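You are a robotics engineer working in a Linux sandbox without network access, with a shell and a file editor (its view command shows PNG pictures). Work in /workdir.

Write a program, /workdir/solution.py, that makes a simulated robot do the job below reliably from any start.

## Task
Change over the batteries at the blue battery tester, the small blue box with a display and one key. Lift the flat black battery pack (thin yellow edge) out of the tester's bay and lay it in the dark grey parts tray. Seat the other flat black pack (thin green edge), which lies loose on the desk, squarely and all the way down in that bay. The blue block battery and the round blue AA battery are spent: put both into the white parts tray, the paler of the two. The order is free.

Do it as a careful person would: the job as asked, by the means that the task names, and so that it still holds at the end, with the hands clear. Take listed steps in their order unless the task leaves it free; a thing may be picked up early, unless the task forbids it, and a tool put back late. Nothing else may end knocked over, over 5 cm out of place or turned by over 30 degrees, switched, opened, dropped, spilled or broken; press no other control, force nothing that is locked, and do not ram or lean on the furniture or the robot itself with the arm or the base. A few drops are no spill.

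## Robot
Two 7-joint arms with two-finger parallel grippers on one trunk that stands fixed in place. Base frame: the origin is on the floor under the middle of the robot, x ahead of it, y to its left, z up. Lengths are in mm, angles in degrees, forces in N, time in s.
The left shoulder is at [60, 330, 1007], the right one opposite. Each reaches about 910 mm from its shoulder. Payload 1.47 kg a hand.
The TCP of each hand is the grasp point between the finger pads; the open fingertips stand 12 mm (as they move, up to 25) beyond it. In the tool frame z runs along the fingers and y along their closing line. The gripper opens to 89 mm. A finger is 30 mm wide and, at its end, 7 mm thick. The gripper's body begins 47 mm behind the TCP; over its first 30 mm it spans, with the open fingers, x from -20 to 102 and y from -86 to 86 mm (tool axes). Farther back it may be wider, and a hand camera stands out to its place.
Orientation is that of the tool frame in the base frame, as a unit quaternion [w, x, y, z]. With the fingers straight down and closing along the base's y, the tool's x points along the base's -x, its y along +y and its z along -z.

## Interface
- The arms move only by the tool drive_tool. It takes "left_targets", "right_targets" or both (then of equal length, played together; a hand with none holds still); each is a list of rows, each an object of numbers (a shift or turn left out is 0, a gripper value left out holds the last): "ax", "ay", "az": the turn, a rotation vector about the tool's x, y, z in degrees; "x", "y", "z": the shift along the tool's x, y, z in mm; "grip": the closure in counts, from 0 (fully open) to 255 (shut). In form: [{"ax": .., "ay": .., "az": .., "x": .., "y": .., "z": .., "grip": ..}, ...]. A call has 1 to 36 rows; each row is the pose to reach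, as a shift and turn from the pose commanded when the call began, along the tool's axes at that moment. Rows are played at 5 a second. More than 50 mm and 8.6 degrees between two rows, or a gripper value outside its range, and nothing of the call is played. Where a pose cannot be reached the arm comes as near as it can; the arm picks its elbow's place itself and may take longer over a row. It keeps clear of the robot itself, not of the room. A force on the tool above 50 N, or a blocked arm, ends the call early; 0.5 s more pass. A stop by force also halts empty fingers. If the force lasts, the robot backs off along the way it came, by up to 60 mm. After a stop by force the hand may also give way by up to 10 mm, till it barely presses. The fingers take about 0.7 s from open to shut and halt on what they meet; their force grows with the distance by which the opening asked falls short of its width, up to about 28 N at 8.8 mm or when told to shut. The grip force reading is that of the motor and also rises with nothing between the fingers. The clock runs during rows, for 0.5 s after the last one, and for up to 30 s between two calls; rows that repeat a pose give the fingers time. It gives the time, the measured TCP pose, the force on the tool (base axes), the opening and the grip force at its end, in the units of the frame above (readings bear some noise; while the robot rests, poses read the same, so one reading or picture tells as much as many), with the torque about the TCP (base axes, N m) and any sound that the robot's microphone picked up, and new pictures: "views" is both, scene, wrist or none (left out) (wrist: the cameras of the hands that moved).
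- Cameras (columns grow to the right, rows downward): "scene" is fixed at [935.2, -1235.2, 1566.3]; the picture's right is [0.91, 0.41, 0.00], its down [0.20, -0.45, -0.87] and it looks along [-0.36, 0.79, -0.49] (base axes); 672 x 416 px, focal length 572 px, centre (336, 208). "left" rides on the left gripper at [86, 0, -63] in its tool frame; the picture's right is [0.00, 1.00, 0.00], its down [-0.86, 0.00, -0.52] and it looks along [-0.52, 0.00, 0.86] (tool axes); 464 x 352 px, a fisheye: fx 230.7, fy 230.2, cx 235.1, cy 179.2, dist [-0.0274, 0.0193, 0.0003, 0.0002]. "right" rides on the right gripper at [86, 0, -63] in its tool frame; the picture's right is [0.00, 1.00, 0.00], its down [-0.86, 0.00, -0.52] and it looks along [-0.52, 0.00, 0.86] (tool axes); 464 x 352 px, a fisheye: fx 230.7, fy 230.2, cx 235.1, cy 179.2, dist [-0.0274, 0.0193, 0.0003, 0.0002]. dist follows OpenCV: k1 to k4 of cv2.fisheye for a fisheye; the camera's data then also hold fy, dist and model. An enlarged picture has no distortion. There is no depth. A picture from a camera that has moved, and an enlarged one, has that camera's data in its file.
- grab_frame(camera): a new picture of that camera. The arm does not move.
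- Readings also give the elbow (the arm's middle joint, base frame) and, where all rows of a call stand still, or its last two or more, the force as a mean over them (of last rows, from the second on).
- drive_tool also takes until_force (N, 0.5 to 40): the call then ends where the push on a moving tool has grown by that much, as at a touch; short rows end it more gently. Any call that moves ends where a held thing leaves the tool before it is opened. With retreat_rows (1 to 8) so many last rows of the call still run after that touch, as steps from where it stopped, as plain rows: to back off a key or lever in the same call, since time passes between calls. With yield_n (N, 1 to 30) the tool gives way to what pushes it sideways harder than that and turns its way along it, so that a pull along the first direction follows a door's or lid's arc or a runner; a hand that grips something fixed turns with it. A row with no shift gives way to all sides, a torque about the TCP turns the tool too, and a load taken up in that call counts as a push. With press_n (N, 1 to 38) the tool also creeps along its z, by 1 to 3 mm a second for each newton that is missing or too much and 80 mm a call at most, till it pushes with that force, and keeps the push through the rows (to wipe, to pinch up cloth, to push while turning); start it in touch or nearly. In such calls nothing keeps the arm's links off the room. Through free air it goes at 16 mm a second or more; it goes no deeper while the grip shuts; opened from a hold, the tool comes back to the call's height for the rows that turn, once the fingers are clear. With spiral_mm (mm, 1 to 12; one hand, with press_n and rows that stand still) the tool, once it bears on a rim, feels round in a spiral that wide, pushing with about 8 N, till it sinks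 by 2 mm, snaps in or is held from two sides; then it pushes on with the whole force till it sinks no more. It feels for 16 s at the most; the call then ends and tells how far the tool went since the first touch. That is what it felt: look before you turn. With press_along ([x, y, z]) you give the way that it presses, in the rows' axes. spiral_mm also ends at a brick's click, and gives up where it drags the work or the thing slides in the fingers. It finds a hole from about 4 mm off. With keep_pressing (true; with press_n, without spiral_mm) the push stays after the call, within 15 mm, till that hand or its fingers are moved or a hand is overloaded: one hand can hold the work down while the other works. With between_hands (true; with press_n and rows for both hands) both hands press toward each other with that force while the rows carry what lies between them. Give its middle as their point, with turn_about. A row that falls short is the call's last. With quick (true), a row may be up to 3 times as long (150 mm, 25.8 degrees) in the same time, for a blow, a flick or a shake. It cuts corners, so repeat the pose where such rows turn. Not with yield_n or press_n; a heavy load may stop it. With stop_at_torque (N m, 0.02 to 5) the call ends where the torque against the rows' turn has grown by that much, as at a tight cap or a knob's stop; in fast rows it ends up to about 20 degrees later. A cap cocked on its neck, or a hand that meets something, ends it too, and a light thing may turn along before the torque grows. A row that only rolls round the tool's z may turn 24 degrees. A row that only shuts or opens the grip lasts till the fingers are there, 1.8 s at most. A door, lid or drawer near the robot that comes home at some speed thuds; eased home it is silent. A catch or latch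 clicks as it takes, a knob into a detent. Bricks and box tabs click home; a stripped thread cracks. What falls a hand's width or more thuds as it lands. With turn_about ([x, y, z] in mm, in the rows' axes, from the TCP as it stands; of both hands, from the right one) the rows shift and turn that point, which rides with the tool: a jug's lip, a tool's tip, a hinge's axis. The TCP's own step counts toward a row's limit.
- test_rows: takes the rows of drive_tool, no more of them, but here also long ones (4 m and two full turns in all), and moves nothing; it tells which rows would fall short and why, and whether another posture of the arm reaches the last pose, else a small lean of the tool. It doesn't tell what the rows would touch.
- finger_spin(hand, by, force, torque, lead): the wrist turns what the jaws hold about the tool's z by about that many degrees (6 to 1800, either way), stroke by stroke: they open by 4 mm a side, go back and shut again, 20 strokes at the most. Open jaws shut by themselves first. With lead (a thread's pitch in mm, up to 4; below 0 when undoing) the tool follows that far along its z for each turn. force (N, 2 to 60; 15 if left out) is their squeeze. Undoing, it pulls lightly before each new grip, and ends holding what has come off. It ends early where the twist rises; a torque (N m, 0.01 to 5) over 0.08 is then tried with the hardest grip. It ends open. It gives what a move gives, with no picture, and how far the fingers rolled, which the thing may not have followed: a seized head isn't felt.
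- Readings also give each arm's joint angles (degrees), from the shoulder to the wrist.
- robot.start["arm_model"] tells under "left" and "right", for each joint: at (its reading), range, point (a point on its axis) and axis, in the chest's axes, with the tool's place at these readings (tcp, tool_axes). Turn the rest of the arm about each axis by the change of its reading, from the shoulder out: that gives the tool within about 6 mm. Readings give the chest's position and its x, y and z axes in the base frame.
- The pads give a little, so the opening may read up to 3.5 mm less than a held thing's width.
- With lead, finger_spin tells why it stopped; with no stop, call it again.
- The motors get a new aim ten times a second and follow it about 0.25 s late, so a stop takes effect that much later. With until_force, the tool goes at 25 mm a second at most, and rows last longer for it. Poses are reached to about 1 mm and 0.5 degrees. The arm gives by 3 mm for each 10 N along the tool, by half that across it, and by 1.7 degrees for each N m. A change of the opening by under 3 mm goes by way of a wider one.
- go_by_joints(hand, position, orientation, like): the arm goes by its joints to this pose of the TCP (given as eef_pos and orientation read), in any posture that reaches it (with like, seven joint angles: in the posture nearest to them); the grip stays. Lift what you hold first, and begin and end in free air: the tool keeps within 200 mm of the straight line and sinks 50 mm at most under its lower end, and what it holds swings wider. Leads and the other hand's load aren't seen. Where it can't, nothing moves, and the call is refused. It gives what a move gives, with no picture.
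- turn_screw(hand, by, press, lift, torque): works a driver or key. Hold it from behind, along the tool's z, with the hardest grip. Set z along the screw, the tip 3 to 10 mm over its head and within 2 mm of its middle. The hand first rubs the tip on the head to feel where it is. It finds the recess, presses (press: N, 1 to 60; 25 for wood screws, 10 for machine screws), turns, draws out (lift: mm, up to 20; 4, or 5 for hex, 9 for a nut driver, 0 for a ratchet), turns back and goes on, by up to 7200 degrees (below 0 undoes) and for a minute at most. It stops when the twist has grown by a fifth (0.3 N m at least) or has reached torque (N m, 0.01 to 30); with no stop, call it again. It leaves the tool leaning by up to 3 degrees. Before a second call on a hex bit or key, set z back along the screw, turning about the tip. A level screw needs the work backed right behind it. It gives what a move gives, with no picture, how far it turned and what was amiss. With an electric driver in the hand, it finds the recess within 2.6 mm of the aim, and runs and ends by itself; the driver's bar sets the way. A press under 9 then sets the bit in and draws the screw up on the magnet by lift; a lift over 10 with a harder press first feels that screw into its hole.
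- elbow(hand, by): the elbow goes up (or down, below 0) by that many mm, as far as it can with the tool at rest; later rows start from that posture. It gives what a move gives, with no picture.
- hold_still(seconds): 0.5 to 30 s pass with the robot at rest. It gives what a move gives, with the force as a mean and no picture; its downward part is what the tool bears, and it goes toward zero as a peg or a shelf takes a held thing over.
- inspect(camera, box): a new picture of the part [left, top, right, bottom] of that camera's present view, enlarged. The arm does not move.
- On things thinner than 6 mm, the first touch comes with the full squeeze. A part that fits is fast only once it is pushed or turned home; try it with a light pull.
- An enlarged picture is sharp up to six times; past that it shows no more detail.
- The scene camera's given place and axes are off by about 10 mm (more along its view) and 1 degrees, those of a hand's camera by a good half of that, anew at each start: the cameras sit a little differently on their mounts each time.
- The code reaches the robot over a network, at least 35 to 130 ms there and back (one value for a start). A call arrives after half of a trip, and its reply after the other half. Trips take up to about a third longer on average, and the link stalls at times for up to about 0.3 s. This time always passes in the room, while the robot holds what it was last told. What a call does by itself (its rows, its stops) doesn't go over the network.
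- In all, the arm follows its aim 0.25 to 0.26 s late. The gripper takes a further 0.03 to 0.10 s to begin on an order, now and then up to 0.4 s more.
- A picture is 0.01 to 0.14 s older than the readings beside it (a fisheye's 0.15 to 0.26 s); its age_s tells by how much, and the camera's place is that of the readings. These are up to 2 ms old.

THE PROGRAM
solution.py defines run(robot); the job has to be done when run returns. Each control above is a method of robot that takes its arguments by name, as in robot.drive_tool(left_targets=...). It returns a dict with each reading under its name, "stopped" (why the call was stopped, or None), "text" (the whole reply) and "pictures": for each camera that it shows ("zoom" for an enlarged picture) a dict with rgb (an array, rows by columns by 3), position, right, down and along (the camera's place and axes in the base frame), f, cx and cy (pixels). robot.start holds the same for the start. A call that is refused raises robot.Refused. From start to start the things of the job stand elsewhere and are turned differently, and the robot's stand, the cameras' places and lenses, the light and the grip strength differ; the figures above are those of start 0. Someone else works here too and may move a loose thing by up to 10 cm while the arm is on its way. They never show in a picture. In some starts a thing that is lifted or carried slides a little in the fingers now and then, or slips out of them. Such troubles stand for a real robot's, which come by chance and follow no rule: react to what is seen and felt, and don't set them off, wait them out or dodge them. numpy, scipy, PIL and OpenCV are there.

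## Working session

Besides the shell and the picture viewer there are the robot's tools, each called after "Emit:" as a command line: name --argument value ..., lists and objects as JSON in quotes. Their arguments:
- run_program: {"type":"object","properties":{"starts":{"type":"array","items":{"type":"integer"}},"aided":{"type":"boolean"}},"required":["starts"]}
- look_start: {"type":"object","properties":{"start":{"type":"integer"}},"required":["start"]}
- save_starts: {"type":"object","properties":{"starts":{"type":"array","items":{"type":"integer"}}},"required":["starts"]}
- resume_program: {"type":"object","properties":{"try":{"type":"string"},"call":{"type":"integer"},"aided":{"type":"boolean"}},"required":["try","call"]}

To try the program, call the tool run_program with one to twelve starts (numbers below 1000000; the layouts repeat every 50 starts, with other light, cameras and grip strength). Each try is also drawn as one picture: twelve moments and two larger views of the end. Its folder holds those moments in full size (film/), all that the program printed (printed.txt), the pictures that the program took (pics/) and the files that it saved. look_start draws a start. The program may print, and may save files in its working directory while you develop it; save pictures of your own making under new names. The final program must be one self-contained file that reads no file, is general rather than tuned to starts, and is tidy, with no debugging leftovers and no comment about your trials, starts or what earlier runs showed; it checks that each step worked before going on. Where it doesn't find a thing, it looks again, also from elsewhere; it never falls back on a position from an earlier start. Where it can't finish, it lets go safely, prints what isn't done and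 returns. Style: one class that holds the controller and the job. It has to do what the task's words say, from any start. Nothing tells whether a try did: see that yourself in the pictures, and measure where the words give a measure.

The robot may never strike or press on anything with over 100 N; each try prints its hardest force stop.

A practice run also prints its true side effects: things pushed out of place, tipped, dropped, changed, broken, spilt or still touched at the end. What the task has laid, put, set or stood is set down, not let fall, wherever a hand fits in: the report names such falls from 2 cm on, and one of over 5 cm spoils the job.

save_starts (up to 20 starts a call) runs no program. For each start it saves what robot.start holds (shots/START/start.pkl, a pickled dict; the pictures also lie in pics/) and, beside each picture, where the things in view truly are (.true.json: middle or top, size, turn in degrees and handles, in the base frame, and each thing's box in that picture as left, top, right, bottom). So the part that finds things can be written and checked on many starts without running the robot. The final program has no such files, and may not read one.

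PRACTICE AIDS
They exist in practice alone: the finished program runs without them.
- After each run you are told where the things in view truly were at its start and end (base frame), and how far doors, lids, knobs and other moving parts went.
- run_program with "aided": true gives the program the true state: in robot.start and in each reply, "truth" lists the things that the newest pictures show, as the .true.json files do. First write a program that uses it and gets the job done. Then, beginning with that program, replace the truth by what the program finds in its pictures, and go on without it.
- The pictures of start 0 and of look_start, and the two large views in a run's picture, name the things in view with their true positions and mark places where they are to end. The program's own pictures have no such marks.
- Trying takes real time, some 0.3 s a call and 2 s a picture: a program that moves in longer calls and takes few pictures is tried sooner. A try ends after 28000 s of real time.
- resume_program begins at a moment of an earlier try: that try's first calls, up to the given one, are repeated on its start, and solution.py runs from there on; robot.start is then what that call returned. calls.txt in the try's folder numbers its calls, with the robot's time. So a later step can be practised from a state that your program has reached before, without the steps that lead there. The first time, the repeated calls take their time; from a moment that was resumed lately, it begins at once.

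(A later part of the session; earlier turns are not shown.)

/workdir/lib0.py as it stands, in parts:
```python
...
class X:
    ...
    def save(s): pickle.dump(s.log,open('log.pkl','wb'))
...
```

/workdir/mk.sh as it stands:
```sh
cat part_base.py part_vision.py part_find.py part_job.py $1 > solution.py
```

Emit:
run_program --starts '[421,425]' --aided true

```text
start 421: the program ran to its end; ended at 289 s after 230 calls; force stops 0; side effects: none; picture: runs/022_start421/film.png
truly, at the start (base frame, mm): yellow-edged battery pack middle [782.0, -100.0, 767.0], turned -90.0 degrees; grey parts tray top [501.0, -386.0, 751.0], turned 114.0 degrees; green-edged battery pack middle [582.0, -101.0, 753.0], turned -23.0 degrees; battery tester bay top [782.0, -100.0, 764.0], turned -90.0 degrees; block battery middle [666.0, 200.0, 759.0], turned -90.0 degrees; white parts tray top [585.0, 107.0, 751.0], turned -21.0 degrees; aa battery middle [703.0, 121.0, 757.0], turned -168.0 degrees; parts tray middle [501.0, -386.0, 758.0], turned 114.0 degrees; parts tray middle [585.0, 107.0, 758.0], turned -21.0 degrees; test key middle [745.0, -124.0, 768.0], slid to -0.0 (shut 0.0, open 2.0); red circuit board middle [765.0, -320.0, 753.0], turned -90.0 degrees; battery tester middle [770.0, -100.0, 759.0], turned -90.0 degrees; antistatic brush middle [748.0, -424.0, 758.0], turned -82.0 degrees; thumb stick middle [776.0, 226.0, 781.0], turned to 0.0 degrees (shut 0.0, open 20.0)
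truly, at the end (base frame, mm): yellow-edged battery pack middle [502.0, -386.0, 755.0], turned 114.0 degrees; grey parts tray top [501.0, -386.0, 751.0], turned 114.0 degrees; green-edged battery pack middle [782.0, -100.0, 767.0], turned -90.0 degrees; battery tester bay top [782.0, -101.0, 764.0], turned -90.0 degrees; block battery middle [606.0, 102.0, 760.0], turned 158.0 degrees; white parts tray top [585.0, 107.0, 751.0], turned -21.0 degrees; aa battery middle [559.0, 116.0, 759.0], turned 69.0 degrees; parts tray middle [501.0, -386.0, 758.0], turned 114.0 degrees
truly, parts that move: test key slides from 0 (shut) to 2 (open) mm: -0 at the start, -0 to -0 on the way, -0 at the end; thumb stick turns from 0 (shut) to 20 (open) degrees: 0 at the start, 0 to 0 on the way, 0 at the end; tweezer leg turns from 0 (shut) to 4 (open) degrees: -0 at the start, -0 to -0 on the way, -0 at the end; swivel cap turns from 0 (shut) to 360 (open) degrees: -0 at the start, -0 to -0 on the way, -0 at the end; ribbon cable turns from 0 (shut) to 50 (open) degrees: 0.1 at the start, 0.1 to 0.1 on the way, 0.1 at the end; ribbon loop turns from 0 (shut) to 50 (open) degrees: -0 at the start, -0 to -0 on the way, -0 at the end; flex contact pad turns from 0 (shut) to 50 (open) degrees: 2.1 at the start, 2.1 to 2.1 on the way, 2.1 at the end; thumb stick turns from 0 (shut) to 20 (open) degrees: 0 at the start, 0 to 0 on the way, 0 at the end
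Done: all four batteries are seen in their places.

start 425: the program ran to its end; ended at 347 s after 273 calls; force stops 0; side effects: none; picture: runs/022_start425/film.png
truly, at the start (base frame, mm): yellow-edged battery pack middle [782.0, -100.0, 767.0], turned -90.0 degrees; grey parts tray top [510.0, -376.0, 751.0], turned 158.0 degrees; green-edged battery pack middle [638.0, -236.0, 753.0], turned -34.0 degrees; battery tester bay top [782.0, -100.0, 764.0], turned -90.0 degrees; block battery middle [666.0, 200.0, 759.0], turned -90.0 degrees; white parts tray top [512.0, 161.0, 751.0], turned -172.0 degrees; aa battery middle [688.0, 11.0, 757.0], turned 177.0 degrees; parts tray middle [512.0, 161.0, 758.0], turned -172.0 degrees; thumb stick middle [776.0, 226.0, 781.0], turned to 0.0 degrees (shut 0.0, open 20.0); parts tray middle [510.0, -376.0, 758.0], turned 158.0 degrees; ribbon cable middle [804.0, 204.0, 773.0], turned to 0.1 degrees (shut 0.0, open 50.0); opened gamepad middle [816.0, 232.0, 764.0], turned -90.0 degrees; pair of tweezers middle [782.0, 51.0, 755.0], turned -134.0 degrees; tweezer leg middle [778.0, 38.0, 755.0], turned to -0.0 degrees (shut 0.0, open 4.0); thumb stick middle [837.0, 258.0, 784.0], turned to 0.0 degrees (shut 0.0, open 20.0); flex contact pad middle [846.0, 171.0, 775.0], turned to 2.1 degrees (shut 0.0, open 50.0)
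truly, at the end (base frame, mm): yellow-edged battery pack middle [510.0, -379.0, 755.0], turned 158.0 degrees; grey parts tray top [510.0, -376.0, 751.0], turned 158.0 degrees; green-edged battery pack middle [783.0, -101.0, 767.0], turned -90.0 degrees; battery tester bay top [782.0, -101.0, 764.0], turned -90.0 degrees; block battery middle [530.0, 166.0, 760.0], turned -172.0 degrees; white parts tray top [512.0, 161.0, 751.0], turned -172.0 degrees; aa battery middle [494.0, 159.0, 759.0], turned -83.0 degrees; parts tray middle [510.0, -376.0, 758.0], turned 158.0 degrees
truly, parts that move: thumb stick turns from 0 (shut) to 20 (open) degrees: 0 at the start, 0 to 0 on the way, 0 at the end; ribbon cable turns from 0 (shut) to 50 (open) degrees: 0.1 at the start, 0.1 to 0.1 on the way, 0.1 at the end; tweezer leg turns from 0 (shut) to 4 (open) degrees: -0 at the start, -0 to -0 on the way, -0 at the end; thumb stick turns from 0 (shut) to 20 (open) degrees: 0 at the start, 0 to 0 on the way, 0 at the end; flex contact pad turns from 0 (shut) to 50 (open) degrees: 2.1 at the start, 2.1 to 2.1 on the way, 2.1 at the end; test key slides from 0 (shut) to 2 (open) mm: -0 at the start, -0 to -0 on the way, -0 at the end; swivel cap turns from 0 (shut) to 360 (open) degrees: -0 at the start, -0 to -0 on the way, -0 at the end; thumb stick turns from 0 (shut) to 20 (open) degrees: 0 at the start, 0 to 0 on the way, 0 at the end
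block battery: it is no longer where it was
green pack: stopped in row 7 (right hand): the held thing left the tool; the commanded pose is now the measured one
Done: all four batteries are seen in their places.
```

```bash
cd /workdir && sh mk.sh && cmp solution.py final_021.py && echo same
```

```text
same
```

Emit:
run_program --starts '[434,435,436,437,439,440,442,443,444,447,449]'

```text
start 434: the program ran to its end; ended at 286 s after 230 calls; force stops 0; side effects: none; picture: runs/023_start434/film.png
truly, at the start (base frame, mm): yellow-edged battery pack middle [732.0, -50.0, 767.0], turned -90.0 degrees; grey parts tray top [452.0, -229.0, 751.0], turned -1.0 degrees; green-edged battery pack middle [457.0, 14.0, 753.0], turned 100.0 degrees; battery tester bay top [732.0, -50.0, 764.0], turned -90.0 degrees; block battery middle [616.0, 250.0, 759.0], turned -90.0 degrees; white parts tray top [615.0, 161.0, 751.0], turned -170.0 degrees; aa battery middle [629.0, -28.0, 757.0], turned -56.0 degrees; parts tray middle [452.0, -229.0, 758.0], turned -1.0 degrees; parts tray middle [615.0, 161.0, 758.0], turned -170.0 degrees; thumb stick middle [726.0, 276.0, 781.0], turned to 0.0 degrees (shut 0.0, open 20.0); test key middle [695.0, -74.0, 768.0], slid to -0.0 (shut 0.0, open 2.0); ribbon cable middle [754.0, 254.0, 773.0], turned to 0.1 degrees (shut 0.0, open 50.0); ribbon loop middle [771.0, 244.0, 776.0], turned to -0.0 degrees (shut 0.0, open 50.0); pair of tweezers middle [732.0, 101.0, 755.0], turned -134.0 degrees; tweezer leg middle [728.0, 88.0, 755.0], turned to -0.0 degrees (shut 0.0, open 4.0); opened gamepad middle [766.0, 282.0, 764.0], turned -90.0 degrees
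truly, at the end (base frame, mm): yellow-edged battery pack middle [450.0, -230.0, 755.0], turned 180.0 degrees; grey parts tray top [452.0, -229.0, 751.0], turned -1.0 degrees; green-edged battery pack middle [731.0, -52.0, 767.0], turned -90.0 degrees; battery tester bay top [732.0, -51.0, 764.0], turned -90.0 degrees; block battery middle [637.0, 168.0, 760.0], turned -170.0 degrees; white parts tray top [619.0, 162.0, 751.0], turned -170.0 degrees; aa battery middle [594.0, 156.0, 759.0], turned -80.0 degrees; parts tray middle [452.0, -229.0, 758.0], turned -1.0 degrees; antistatic brush middle [698.0, -374.0, 758.0], turned -82.0 degrees
truly, parts that move: thumb stick turns from 0 (shut) to 20 (open) degrees: 0 at the start, 0 to 0 on the way, 0 at the end; test key slides from 0 (shut) to 2 (open) mm: -0 at the start, -0 to -0 on the way, -0 at the end; ribbon cable turns from 0 (shut) to 50 (open) degrees: 0.1 at the start, 0.1 to 0.1 on the way, 0.1 at the end; ribbon loop turns from 0 (shut) to 50 (open) degrees: -0 at the start, -0 to -0 on the way, -0 at the end; tweezer leg turns from 0 (shut) to 4 (open) degrees: -0 at the start, -0 to -0 on the way, -0 at the end; swivel cap turns from 0 (shut) to 360 (open) degrees: -0 at the start, -0 to -0 on the way, -0 at the end; top pedestal drawer slides from 0 (shut) to 455 (open) mm: 0 at the start, 0 to 0 on the way, 0 at the end; flex contact pad turns from 0 (shut) to 50 (open) degrees: 2.1 at the start, 2.1 to 2.1 on the way, 2.1 at the end
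Done: all four batteries are seen in their places.

start 435: the program ran to its end; ended at 294 s after 227 calls; force stops 0; side effects: none; picture: runs/023_start435/film.png
truly, at the start (base frame, mm): yellow-edged battery pack middle [782.0, -100.0, 767.0], turned -90.0 degrees; grey parts tray top [539.0, -418.0, 751.0], turned -75.0 degrees; green-edged battery pack middle [531.0, -82.0, 753.0], turned 64.0 degrees; battery tester bay top [782.0, -100.0, 764.0], turned -90.0 degrees; block battery middle [666.0, 200.0, 759.0], turned -90.0 degrees; white parts tray top [590.0, 81.0, 751.0], turned -52.0 degrees; aa battery middle [677.0, -15.0, 757.0], turned 165.0 degrees; parts tray middle [590.0, 81.0, 758.0], turned -52.0 degrees; parts tray middle [539.0, -418.0, 758.0], turned -75.0 degrees; thumb stick middle [776.0, 226.0, 781.0], turned to 0.0 degrees (shut 0.0, open 20.0)
truly, at the end (base frame, mm): yellow-edged battery pack middle [541.0, -419.0, 755.0], turned 105.0 degrees; grey parts tray top [539.0, -418.0, 751.0], turned -75.0 degrees; green-edged battery pack middle [782.0, -101.0, 767.0], turned -90.0 degrees; battery tester bay top [782.0, -101.0, 764.0], turned -90.0 degrees; block battery middle [576.0, 94.0, 760.0], turned -52.0 degrees; white parts tray top [590.0, 81.0, 751.0], turned -52.0 degrees; aa battery middle [603.0, 68.0, 759.0], turned -140.0 degrees; parts tray middle [539.0, -418.0, 758.0], turned -75.0 degrees
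truly, parts that move: thumb stick turns from 0 (shut) to 20 (open) degrees: 0 at the start, 0 to 0 on the way, 0 at the end; test key slides from 0 (shut) to 2 (open) mm: -0 at the start, -0 to -0 on the way, -0 at the end; tweezer leg turns from 0 (shut) to 4 (open) degrees: -0 at the start, -0 to -0 on the way, -0 at the end; swivel cap turns from 0 (shut) to 360 (open) degrees: -0 at the start, -0 to -0 on the way, -0 at the end; thumb stick turns from 0 (shut) to 20 (open) degrees: 0 at the start, 0 to 0 on the way, 0 at the end; ribbon loop turns from 0 (shut) to 50 (open) degrees: -0 at the start, -0 to -0 on the way, -0 at the end; flex contact pad turns from 0 (shut) to 50 (open) degrees: 2.1 at the start, 2.1 to 2.1 on the way, 2.1 at the end; thumb stick turns from 0 (shut) to 20 (open) degrees: 0 at the start, 0 to 0 on the way, 0 at the end
Done: all four batteries are seen in their places.

start 436: the program ran to its end; ended at 405 s after 310 calls; force stops 0; side effects: none; picture: runs/023_start436/film.png
truly, at the start (base frame, mm): yellow-edged battery pack middle [782.0, -100.0, 767.0], turned -90.0 degrees; grey parts tray top [586.0, -308.0, 751.0], turned 86.0 degrees; green-edged battery pack middle [473.0, -286.0, 753.0], turned -98.0 degrees; battery tester bay top [782.0, -100.0, 764.0], turned -90.0 degrees; block battery middle [666.0, 200.0, 759.0], turned -90.0 degrees; white parts tray top [526.0, 23.0, 751.0], turned -152.0 degrees; aa battery middle [665.0, 23.0, 757.0], turned -69.0 degrees; parts tray middle [586.0, -308.0, 758.0], turned 86.0 degrees; parts tray middle [526.0, 23.0, 758.0], turned -152.0 degrees; test key middle [745.0, -124.0, 768.0], slid to -0.0 (shut 0.0, open 2.0); red circuit board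 middle [765.0, -320.0, 753.0], turned -90.0 degrees; thumb stick middle [776.0, 226.0, 781.0], turned to 0.0 degrees (shut 0.0, open 20.0); battery tester middle [770.0, -100.0, 759.0], turned -90.0 degrees; antistatic brush middle [748.0, -424.0, 758.0], turned -82.0 degrees; pair of tweezers middle [782.0, 51.0, 755.0], turned -134.0 degrees; tweezer leg middle [778.0, 38.0, 755.0], turned to -0.0 degrees (shut 0.0, open 4.0)
truly, at the end (base frame, mm): yellow-edged battery pack middle [587.0, -309.0, 755.0], turned -93.0 degrees; grey parts tray top [586.0, -308.0, 751.0], turned 86.0 degrees; green-edged battery pack middle [783.0, -100.0, 767.0], turned -90.0 degrees; battery tester bay top [782.0, -101.0, 764.0], turned -90.0 degrees; block battery middle [542.0, 34.0, 760.0], turned -152.0 degrees; white parts tray top [526.0, 23.0, 751.0], turned -152.0 degrees; aa battery middle [500.0, 10.0, 759.0], turned -62.0 degrees; parts tray middle [586.0, -308.0, 758.0], turned 86.0 degrees
truly, parts that move: test key slides from 0 (shut) to 2 (open) mm: -0 at the start, -0 to -0 on the way, -0 at the end; thumb stick turns from 0 (shut) to 20 (open) degrees: 0 at the start, 0 to 0 on the way, 0 at the end; tweezer leg turns from 0 (shut) to 4 (open) degrees: -0 at the start, -0 to -0 on the way, -0 at the end; swivel cap turns from 0 (shut) to 360 (open) degrees: -0 at the start, -0 to -0 on the way, -0 at the end; thumb stick turns from 0 (shut) to 20 (open) degrees: 0 at the start, 0 to 0 on the way, 0 at the end; flex contact pad turns from 0 (shut) to 50 (open) degrees: 2.1 at the start, 2.1 to 2.1 on the way, 2.1 at the end; thumb stick turns from 0 (shut) to 20 (open) degrees: 0 at the start, 0 to 0 on the way, 0 at the end; ribbon cable turns from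 0 (shut) to 50 (open) degrees: 0.1 at the start, 0.1 to 0.1 on the way, 0.1 at the end
block battery: stopped in row 9 (left hand): the held thing left the tool; the commanded pose is now the measured one
Done: all four batteries are seen in their places.

start 437: the program ran to its end; ended at 306 s after 245 calls; force stops 0; side effects: none; picture: runs/023_start437/film.png
truly, at the start (base frame, mm): yellow-edged battery pack middle [782.0, -100.0, 767.0], turned -90.0 degrees; grey parts tray top [646.0, -305.0, 751.0], turned -54.0 degrees; green-edged battery pack middle [487.0, -121.0, 753.0], turned -179.0 degrees; battery tester bay top [782.0, -100.0, 764.0], turned -90.0 degrees; block battery middle [666.0, 200.0, 759.0], turned -90.0 degrees; white parts tray top [562.0, 90.0, 751.0], turned 82.0 degrees; aa battery middle [670.0, -9.0, 757.0], turned 63.0 degrees; parts tray middle [646.0, -305.0, 758.0], turned -54.0 degrees; parts tray middle [562.0, 90.0, 758.0], turned 82.0 degrees; test key middle [745.0, -124.0, 768.0], slid to -0.0 (shut 0.0, open 2.0); red circuit board middle [765.0, -320.0, 753.0], turned -90.0 degrees; antistatic brush middle [748.0, -424.0, 758.0], turned -82.0 degrees; battery tester middle [770.0, -100.0, 759.0], turned -90.0 degrees; thumb stick middle [776.0, 226.0, 781.0], turned to 0.0 degrees (shut 0.0, open 20.0)
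truly, at the end (base frame, mm): yellow-edged battery pack middle [645.0, -306.0, 755.0], turned 128.0 degrees; grey parts tray top [646.0, -305.0, 751.0], turned -54.0 degrees; green-edged battery pack middle [783.0, -100.0, 767.0], turned -90.0 degrees; battery tester bay top [783.0, -100.0, 764.0], turned -90.0 degrees; block battery middle [563.0, 112.0, 760.0], turned -97.0 degrees; white parts tray top [562.0, 90.0, 751.0], turned 82.0 degrees; aa battery middle [559.0, 70.0, 759.0], turned -8.0 degrees; parts tray middle [646.0, -305.0, 758.0], turned -54.0 degrees
truly, parts that move: test key slides from 0 (shut) to 2 (open) mm: -0 at the start, -0 to -0 on the way, -0 at the end; thumb stick turns from 0 (shut) to 20 (open) degrees: 0 at the start, 0 to 0 on the way, 0 at the end; tweezer leg turns from 0 (shut) to 4 (open) degrees: -0 at the start, -0 to -0 on the way, -0 at the end; swivel cap turns from 0 (shut) to 360 (open) degrees: -0 at the start, -0 to -0 on the way, -0 at the end; thumb stick turns from 0 (shut) to 20 (open) degrees: 0 at the start, 0 to 0 on the way, 0 at the end; flex contact pad turns from 0 (shut) to 50 (open) degrees: 2.1 at the start, 2.1 to 2.1 on the way, 2.1 at the end; thumb stick turns from 0 (shut) to 20 (open) degrees: 0 at the start, 0 to 0 on the way, 0 at the end; ribbon cable turns from 0 (shut) to 50 (open) degrees: 0.1 at the start, 0.1 to 0.1 on the way, 0.1 at the end
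Done: all four batteries are seen in their places.

start 439: the program ran to its end; ended at 288 s after 232 calls; force stops 0; side effects: none; picture: runs/023_start439/film.png
truly, at the start (base frame, mm): yellow-edged battery pack middle [732.0, -100.0, 767.0], turned -90.0 degrees; grey parts tray top [605.0, -350.0, 751.0], turned -169.0 degrees; green-edged battery pack middle [493.0, -282.0, 753.0], turned -77.0 degrees; battery tester bay top [732.0, -100.0, 764.0], turned -90.0 degrees; block battery middle [616.0, 200.0, 759.0], turned -90.0 degrees; white parts tray top [490.0, 160.0, 751.0], turned -15.0 degrees; aa battery middle [609.0, 10.0, 757.0], turned -41.0 degrees; parts tray middle [490.0, 160.0, 758.0], turned -15.0 degrees; parts tray middle [605.0, -350.0, 758.0], turned -169.0 degrees; test key middle [695.0, -124.0, 768.0], slid to -0.0 (shut 0.0, open 2.0); battery tester middle [720.0, -100.0, 759.0], turned -90.0 degrees; red circuit board middle [715.0, -320.0, 753.0], turned -90.0 degrees
truly, at the end (base frame, mm): yellow-edged battery pack middle [606.0, -349.0, 755.0], turned -169.0 degrees; grey parts tray top [605.0, -350.0, 751.0], turned -169.0 degrees; green-edged battery pack middle [732.0, -101.0, 767.0], turned -90.0 degrees; battery tester bay top [732.0, -101.0, 764.0], turned -90.0 degrees; block battery middle [510.0, 158.0, 760.0], turned 165.0 degrees; white parts tray top [490.0, 160.0, 751.0], turned -15.0 degrees; aa battery middle [473.0, 165.0, 759.0], turned 75.0 degrees; parts tray middle [605.0, -350.0, 758.0], turned -169.0 degrees; antistatic brush middle [698.0, -424.0, 758.0], turned -82.0 degrees
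truly, parts that move: test key slides from 0 (shut) to 2 (open) mm: -0 at the start, -0 to -0 on the way, -0 at the end; tweezer leg turns from 0 (shut) to 4 (open) degrees: -0 at the start, -0 to -0 on the way, -0 at the end; swivel cap turns from 0 (shut) to 360 (open) degrees: -0 at the start, -0 to -0 on the way, -0 at the end; flex contact pad turns from 0 (shut) to 50 (open) degrees: 2.1 at the start, 2.1 to 2.1 on the way, 2.1 at the end; thumb stick turns from 0 (shut) to 20 (open) degrees: 0 at the start, 0 to 0 on the way, 0 at the end; ribbon cable turns from 0 (shut) to 50 (open) degrees: 0.1 at the start, 0.1 to 0.1 on the way, 0.1 at the end; ribbon loop turns from 0 (shut) to 50 (open) degrees: -0 at the start, -0 to -0 on the way, -0 at the end; thumb stick turns from 0 (shut) to 20 (open) degrees: 0 at the start, 0 to 0 on the way, 0 at the end
Done: all four batteries are seen in their places.

start 440: the program ran to its end; ended at 320 s after 254 calls; force stops 0; side effects: none; picture: runs/023_start440/film.png
truly, at the start (base frame, mm): yellow-edged battery pack middle [782.0, -150.0, 767.0], turned -90.0 degrees; grey parts tray top [576.0, -183.0, 751.0], turned -60.0 degrees; green-edged battery pack middle [509.0, -12.0, 753.0], turned -137.0 degrees; battery tester bay top [782.0, -150.0, 764.0], turned -90.0 degrees; block battery middle [666.0, 150.0, 759.0], turned -90.0 degrees; white parts tray top [505.0, 222.0, 751.0], turned -61.0 degrees; aa battery middle [687.0, 48.0, 757.0], turned 45.0 degrees; parts tray middle [505.0, 222.0, 758.0], turned -61.0 degrees; parts tray middle [576.0, -183.0, 758.0], turned -60.0 degrees; test key middle [745.0, -174.0, 768.0], slid to -0.0 (shut 0.0, open 2.0)
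truly, at the end (base frame, mm): yellow-edged battery pack middle [576.0, -182.0, 755.0], turned 132.0 degrees; grey parts tray top [576.0, -183.0, 751.0], turned -60.0 degrees; green-edged battery pack middle [783.0, -150.0, 767.0], turned -90.0 degrees; battery tester bay top [782.0, -150.0, 764.0], turned -90.0 degrees; block battery middle [513.0, 205.0, 760.0], turned -61.0 degrees; white parts tray top [505.0, 222.0, 751.0], turned -61.0 degrees; aa battery middle [498.0, 239.0, 759.0], turned -150.0 degrees; parts tray middle [505.0, 222.0, 758.0], turned -61.0 degrees; antistatic brush middle [748.0, -474.0, 758.0], turned -82.0 degrees
truly, parts that move: test key slides from 0 (shut) to 2 (open) mm: -0 at the start, -0 to -0 on the way, -0 at the end; tweezer leg turns from 0 (shut) to 4 (open) degrees: -0 at the start, -0 to -0 on the way, -0 at the end; swivel cap turns from 0 (shut) to 360 (open) degrees: -0 at the start, -0 to -0 on the way, -0 at the end; thumb stick turns from 0 (shut) to 20 (open) degrees: 0 at the start, 0 to 0 on the way, 0 at the end; ribbon cable turns from 0 (shut) to 50 (open) degrees: 0.1 at the start, 0.1 to 0.1 on the way, 0.1 at the end; thumb stick turns from 0 (shut) to 20 (open) degrees: 0 at the start, 0 to 0 on the way, 0 at the end; ribbon loop turns from 0 (shut) to 50 (open) degrees: -0 at the start, -0 to -0 on the way, -0 at the end; thumb stick turns from 0 (shut) to 20 (open) degrees: 0 at the start, 0 to 0 on the way, 0 at the end
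AA battery: the fingers have missed it
Done: all four batteries are seen in their places.

start 442: the program ran to its end; ended at 320 s after 259 calls; force stops 0; side effects: none; picture: runs/023_start442/film.png
truly, at the start (base frame, mm): yellow-edged battery pack middle [782.0, -150.0, 767.0], turned -90.0 degrees; grey parts tray top [604.0, -396.0, 751.0], turned -169.0 degrees; green-edged battery pack middle [622.0, -176.0, 753.0], turned 125.0 degrees; battery tester bay top [782.0, -150.0, 764.0], turned -90.0 degrees; block battery middle [666.0, 150.0, 759.0], turned -90.0 degrees; white parts tray top [556.0, 170.0, 751.0], turned -95.0 degrees; aa battery middle [669.0, -87.0, 757.0], turned 11.0 degrees; parts tray middle [556.0, 170.0, 758.0], turned -95.0 degrees; thumb stick middle [776.0, 176.0, 781.0], turned to 0.0 degrees (shut 0.0, open 20.0); parts tray middle [604.0, -396.0, 758.0], turned -169.0 degrees; ribbon cable middle [804.0, 154.0, 773.0], turned to 0.1 degrees (shut 0.0, open 50.0); pair of tweezers middle [782.0, 1.0, 755.0], turned -134.0 degrees; tweezer leg middle [778.0, -12.0, 755.0], turned to -0.0 degrees (shut 0.0, open 4.0); ribbon loop middle [821.0, 144.0, 776.0], turned to -0.0 degrees (shut 0.0, open 50.0); opened gamepad middle [816.0, 182.0, 764.0], turned -90.0 degrees
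truly, at the end (base frame, mm): yellow-edged battery pack middle [603.0, -394.0, 755.0], turned 12.0 degrees; grey parts tray top [604.0, -396.0, 751.0], turned -169.0 degrees; green-edged battery pack middle [784.0, -150.0, 767.0], turned -89.0 degrees; battery tester bay top [783.0, -150.0, 764.0], turned -89.0 degrees; block battery middle [553.0, 150.0, 760.0], turned -95.0 degrees; white parts tray top [556.0, 170.0, 751.0], turned -95.0 degrees; aa battery middle [558.0, 188.0, 759.0], turned -5.0 degrees; parts tray middle [604.0, -396.0, 758.0], turned -169.0 degrees; antistatic brush middle [748.0, -474.0, 758.0], turned -82.0 degrees
truly, parts that move: thumb stick turns from 0 (shut) to 20 (open) degrees: 0 at the start, 0 to 0 on the way, 0 at the end; ribbon cable turns from 0 (shut) to 50 (open) degrees: 0.1 at the start, 0.1 to 0.1 on the way, 0.1 at the end; tweezer leg turns from 0 (shut) to 4 (open) degrees: -0 at the start, -0 to -0 on the way, -0 at the end; ribbon loop turns from 0 (shut) to 50 (open) degrees: -0 at the start, -0 to -0 on the way, -0 at the end; test key slides from 0 (shut) to 2 (open) mm: -0 at the start, -0 to -0 on the way, -0 at the end; swivel cap turns from 0 (shut) to 360 (open) degrees: -0 at the start, -0 to -0 on the way, -0 at the end; thumb stick turns from 0 (shut) to 20 (open) degrees: 0 at the start, 0 to 0 on the way, 0 at the end; thumb stick turns from 0 (shut) to 20 (open) degrees: 0 at the start, 0 to 0 on the way, 0 at the end
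Done: all four batteries are seen in their places.

start 443: the program ran to its end; ended at 362 s after 278 calls; force stops 0; side effects: none; picture: runs/023_start443/film.png
truly, at the start (base frame, mm): yellow-edged battery pack middle [782.0, -100.0, 767.0], turned -90.0 degrees; grey parts tray top [642.0, -313.0, 751.0], turned 109.0 degrees; green-edged battery pack middle [547.0, -301.0, 753.0], turned 87.0 degrees; battery tester bay top [782.0, -100.0, 764.0], turned -90.0 degrees; block battery middle [666.0, 200.0, 759.0], turned -90.0 degrees; white parts tray top [537.0, -52.0, 751.0], turned 118.0 degrees; aa battery middle [690.0, 64.0, 757.0], turned -151.0 degrees; parts tray middle [537.0, -52.0, 758.0], turned 118.0 degrees; parts tray middle [642.0, -313.0, 758.0], turned 109.0 degrees
truly, at the end (base frame, mm): yellow-edged battery pack middle [642.0, -312.0, 755.0], turned 122.0 degrees; grey parts tray top [642.0, -313.0, 751.0], turned 109.0 degrees; green-edged battery pack middle [783.0, -99.0, 767.0], turned -90.0 degrees; battery tester bay top [782.0, -99.0, 764.0], turned -90.0 degrees; block battery middle [527.0, -37.0, 760.0], turned -62.0 degrees; white parts tray top [537.0, -53.0, 751.0], turned 118.0 degrees; aa battery middle [547.0, -72.0, 759.0], turned -152.0 degrees; parts tray middle [642.0, -313.0, 758.0], turned 109.0 degrees
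truly, parts that move: test key slides from 0 (shut) to 2 (open) mm: -0 at the start, -0 to -0 on the way, -0 at the end; tweezer leg turns from 0 (shut) to 4 (open) degrees: -0 at the start, -0 to -0 on the way, -0 at the end; swivel cap turns from 0 (shut) to 360 (open) degrees: -0 at the start, -0 to -0 on the way, -0 at the end; thumb stick turns from 0 (shut) to 20 (open) degrees: 0 at the start, 0 to 0 on the way, 0 at the end; ribbon cable turns from 0 (shut) to 50 (open) degrees: 0.1 at the start, 0.1 to 0.1 on the way, 0.1 at the end; ribbon loop turns from 0 (shut) to 50 (open) degrees: -0 at the start, -0 to -0 on the way, -0 at the end; flex contact pad turns from 0 (shut) to 50 (open) degrees: 2.1 at the start, 2.1 to 2.1 on the way, 2.1 at the end; thumb stick turns from 0 (shut) to 20 (open) degrees: 0 at the start, 0 to 0 on the way, 0 at the end
AA battery: it is no longer where it was
Done: all four batteries are seen in their places.

start 444: the program ran to its end; ended at 336 s after 265 calls; force stops 0; side effects: none; picture: runs/023_start444/film.png
truly, at the start (base frame, mm): yellow-edged battery pack middle [782.0, -100.0, 767.0], turned -90.0 degrees; grey parts tray top [557.0, -367.0, 751.0], turned 110.0 degrees; green-edged battery pack middle [481.0, -251.0, 753.0], turned 143.0 degrees; battery tester bay top [782.0, -100.0, 764.0], turned -90.0 degrees; block battery middle [666.0, 200.0, 759.0], turned -90.0 degrees; white parts tray top [656.0, 357.0, 751.0], turned 152.0 degrees; aa battery middle [669.0, -4.0, 757.0], turned -93.0 degrees; parts tray middle [557.0, -367.0, 758.0], turned 110.0 degrees; parts tray middle [656.0, 357.0, 758.0], turned 152.0 degrees; test key middle [745.0, -124.0, 768.0],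 slid to -0.0 (shut 0.0, open 2.0); red circuit board middle [765.0, -320.0, 753.0], turned -90.0 degrees; antistatic brush middle [748.0, -424.0, 758.0], turned -82.0 degrees; thumb stick middle [776.0, 226.0, 781.0], turned to 0.0 degrees (shut 0.0, open 20.0)
truly, at the end (base frame, mm): yellow-edged battery pack middle [558.0, -367.0, 755.0], turned 122.0 degrees; grey parts tray top [557.0, -367.0, 751.0], turned 110.0 degrees; green-edged battery pack middle [781.0, -101.0, 767.0], turned -90.0 degrees; battery tester bay top [782.0, -101.0, 764.0], turned -90.0 degrees; block battery middle [673.0, 346.0, 760.0], turned -28.0 degrees; white parts tray top [656.0, 357.0, 751.0], turned 152.0 degrees; aa battery middle [640.0, 365.0, 759.0], turned 62.0 degrees; parts tray middle [557.0, -367.0, 758.0], turned 110.0 degrees; parts tray middle [656.0, 357.0, 758.0], turned 152.0 degrees
truly, parts that move: test key slides from 0 (shut) to 2 (open) mm: -0 at the start, -0 to -0 on the way, -0 at the end; thumb stick turns from 0 (shut) to 20 (open) degrees: 0 at the start, 0 to 0 on the way, 0 at the end; tweezer leg turns from 0 (shut) to 4 (open) degrees: -0 at the start, -0 to -0 on the way, -0 at the end; swivel cap turns from 0 (shut) to 360 (open) degrees: -0 at the start, -0 to -0 on the way, -0 at the end; flex contact pad turns from 0 (shut) to 50 (open) degrees: 2.1 at the start, 2.1 to 2.1 on the way, 2.1 at the end; thumb stick turns from 0 (shut) to 20 (open) degrees: 0 at the start, 0 to 0 on the way, 0 at the end; thumb stick turns from 0 (shut) to 20 (open) degrees: 0 at the start, 0 to 0 on the way, 0 at the end; ribbon cable turns from 0 (shut) to 50 (open) degrees: 0.1 at the start, 0.1 to 0.1 on the way, 0.1 at the end
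Done: all four batteries are seen in their places.

start 447: the program ran to its end; ended at 297 s after 237 calls; force stops 0; side effects: none; picture: runs/023_start447/film.png
truly, at the start (base frame, mm): yellow-edged battery pack middle [782.0, -150.0, 767.0], turned -90.0 degrees; grey parts tray top [506.0, -308.0, 751.0], turned -165.0 degrees; green-edged battery pack middle [691.0, -48.0, 753.0], turned -31.0 degrees; battery tester bay top [782.0, -150.0, 764.0], turned -90.0 degrees; block battery middle [666.0, 150.0, 759.0], turned -90.0 degrees; white parts tray top [587.0, 134.0, 751.0], turned -87.0 degrees; aa battery middle [664.0, 26.0, 757.0], turned -91.0 degrees; parts tray middle [587.0, 134.0, 758.0], turned -87.0 degrees; parts tray middle [506.0, -308.0, 758.0], turned -165.0 degrees; thumb stick middle [776.0, 176.0, 781.0], turned to 0.0 degrees (shut 0.0, open 20.0)
truly, at the end (base frame, mm): yellow-edged battery pack middle [504.0, -305.0, 755.0], turned 15.0 degrees; grey parts tray top [506.0, -308.0, 751.0], turned -165.0 degrees; green-edged battery pack middle [785.0, -148.0, 767.0], turned -90.0 degrees; battery tester bay top [784.0, -148.0, 764.0], turned -90.0 degrees; block battery middle [584.0, 157.0, 760.0], turned -87.0 degrees; white parts tray top [587.0, 136.0, 751.0], turned -87.0 degrees; aa battery middle [587.0, 110.0, 759.0], turned 3.0 degrees; parts tray middle [506.0, -308.0, 758.0], turned -165.0 degrees; antistatic brush middle [748.0, -474.0, 758.0], turned -82.0 degrees
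truly, parts that move: thumb stick turns from 0 (shut) to 20 (open) degrees: 0 at the start, 0 to 0 on the way, 0 at the end; test key slides from 0 (shut) to 2 (open) mm: -0 at the start, -0 to -0 on the way, -0 at the end; tweezer leg turns from 0 (shut) to 4 (open) degrees: -0 at the start, -0 to -0 on the way, -0 at the end; swivel cap turns from 0 (shut) to 360 (open) degrees: -0 at the start, -0 to -0 on the way, -0 at the end; thumb stick turns from 0 (shut) to 20 (open) degrees: 0 at the start, 0 to 0 on the way, 0 at the end; ribbon cable turns from 0 (shut) to 50 (open) degrees: 0.1 at the start, 0.1 to 0.1 on the way, 0.1 at the end; ribbon loop turns from 0 (shut) to 50 (open) degrees: -0 at the start, -0 to -0 on the way, -0 at the end; thumb stick turns from 0 (shut) to 20 (open) degrees: 0 at the start, 0 to 0 on the way, 0 at the end
Done: all four batteries are seen in their places.

start 449: the program ran to its end; ended at 349 s after 274 calls; force stops 0; side effects: none; picture: runs/023_start449/film.png
truly, at the start (base frame, mm): yellow-edged battery pack middle [782.0, -100.0, 767.0], turned -90.0 degrees; grey parts tray top [516.0, -278.0, 751.0], turned -27.0 degrees; green-edged battery pack middle [707.0, -191.0, 753.0], turned 84.0 degrees; battery tester bay top [782.0, -100.0, 764.0], turned -90.0 degrees; block battery middle [666.0, 200.0, 759.0], turned -90.0 degrees; white parts tray top [512.0, 99.0, 751.0], turned -120.0 degrees; aa battery middle [697.0, -24.0, 757.0], turned 171.0 degrees; parts tray middle [516.0, -278.0, 758.0], turned -27.0 degrees; parts tray middle [512.0, 99.0, 758.0], turned -120.0 degrees; red circuit board middle [765.0, -320.0, 753.0], turned -90.0 degrees; antistatic brush middle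 [748.0, -424.0, 758.0], turned -82.0 degrees; test key middle [745.0, -124.0, 768.0], slid to -0.0 (shut 0.0, open 2.0); battery tester middle [770.0, -100.0, 759.0], turned -90.0 degrees
truly, at the end (base frame, mm): yellow-edged battery pack middle [516.0, -279.0, 755.0], turned 153.0 degrees; grey parts tray top [516.0, -278.0, 751.0], turned -27.0 degrees; green-edged battery pack middle [782.0, -101.0, 767.0], turned -90.0 degrees; battery tester bay top [783.0, -101.0, 764.0], turned -90.0 degrees; block battery middle [520.0, 117.0, 760.0], turned -120.0 degrees; white parts tray top [512.0, 99.0, 751.0], turned -120.0 degrees; aa battery middle [499.0, 76.0, 759.0], turned 150.0 degrees; parts tray middle [516.0, -278.0, 758.0], turned -27.0 degrees
truly, parts that move: test key slides from 0 (shut) to 2 (open) mm: -0 at the start, -0 to -0 on the way, -0 at the end; tweezer leg turns from 0 (shut) to 4 (open) degrees: -0 at the start, -0 to -0 on the way, -0 at the end; swivel cap turns from 0 (shut) to 360 (open) degrees: -0 at the start, -0 to -0 on the way, -0 at the end; thumb stick turns from 0 (shut) to 20 (open) degrees: 0 at the start, 0 to 0 on the way, 0 at the end; ribbon loop turns from 0 (shut) to 50 (open) degrees: -0 at the start, -0 to -0 on the way, -0 at the end; flex contact pad turns from 0 (shut) to 50 (open) degrees: 2.1 at the start, 2.1 to 2.1 on the way, 2.1 at the end; thumb stick turns from 0 (shut) to 20 (open) degrees: 0 at the start, 0 to 0 on the way, 0 at the end; thumb stick turns from 0 (shut) to 20 (open) degrees: 0 at the start, 0 to 0 on the way, 0 at the end
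block battery: it is no longer where it was
Done: all four batteries are seen in their places.
```

```bash
cd /workdir && cat > last.py <<'E'
import sys,glob
from PIL import Image, ImageDraw
runs=sorted(glob.glob(f'runs/{sys.argv[1]}_start*'))
o=Image.new('RGB',(4*380,((len(runs)+3)//4)*380))
for i,r in enumerate(runs):
    m=Image.open(sorted(glob.glob(r+'/pics/*_zoom.png'))[-1]).convert('RGB').resize((380,380))
    ImageDraw.Draw(m).text((4,4),r[-3:],fill='yellow'); o.paste(m,(380*(i%4),380*(i//4)))
o.save('v/a.png')
E
python3 last.py 023
```

```text
(no output)
```

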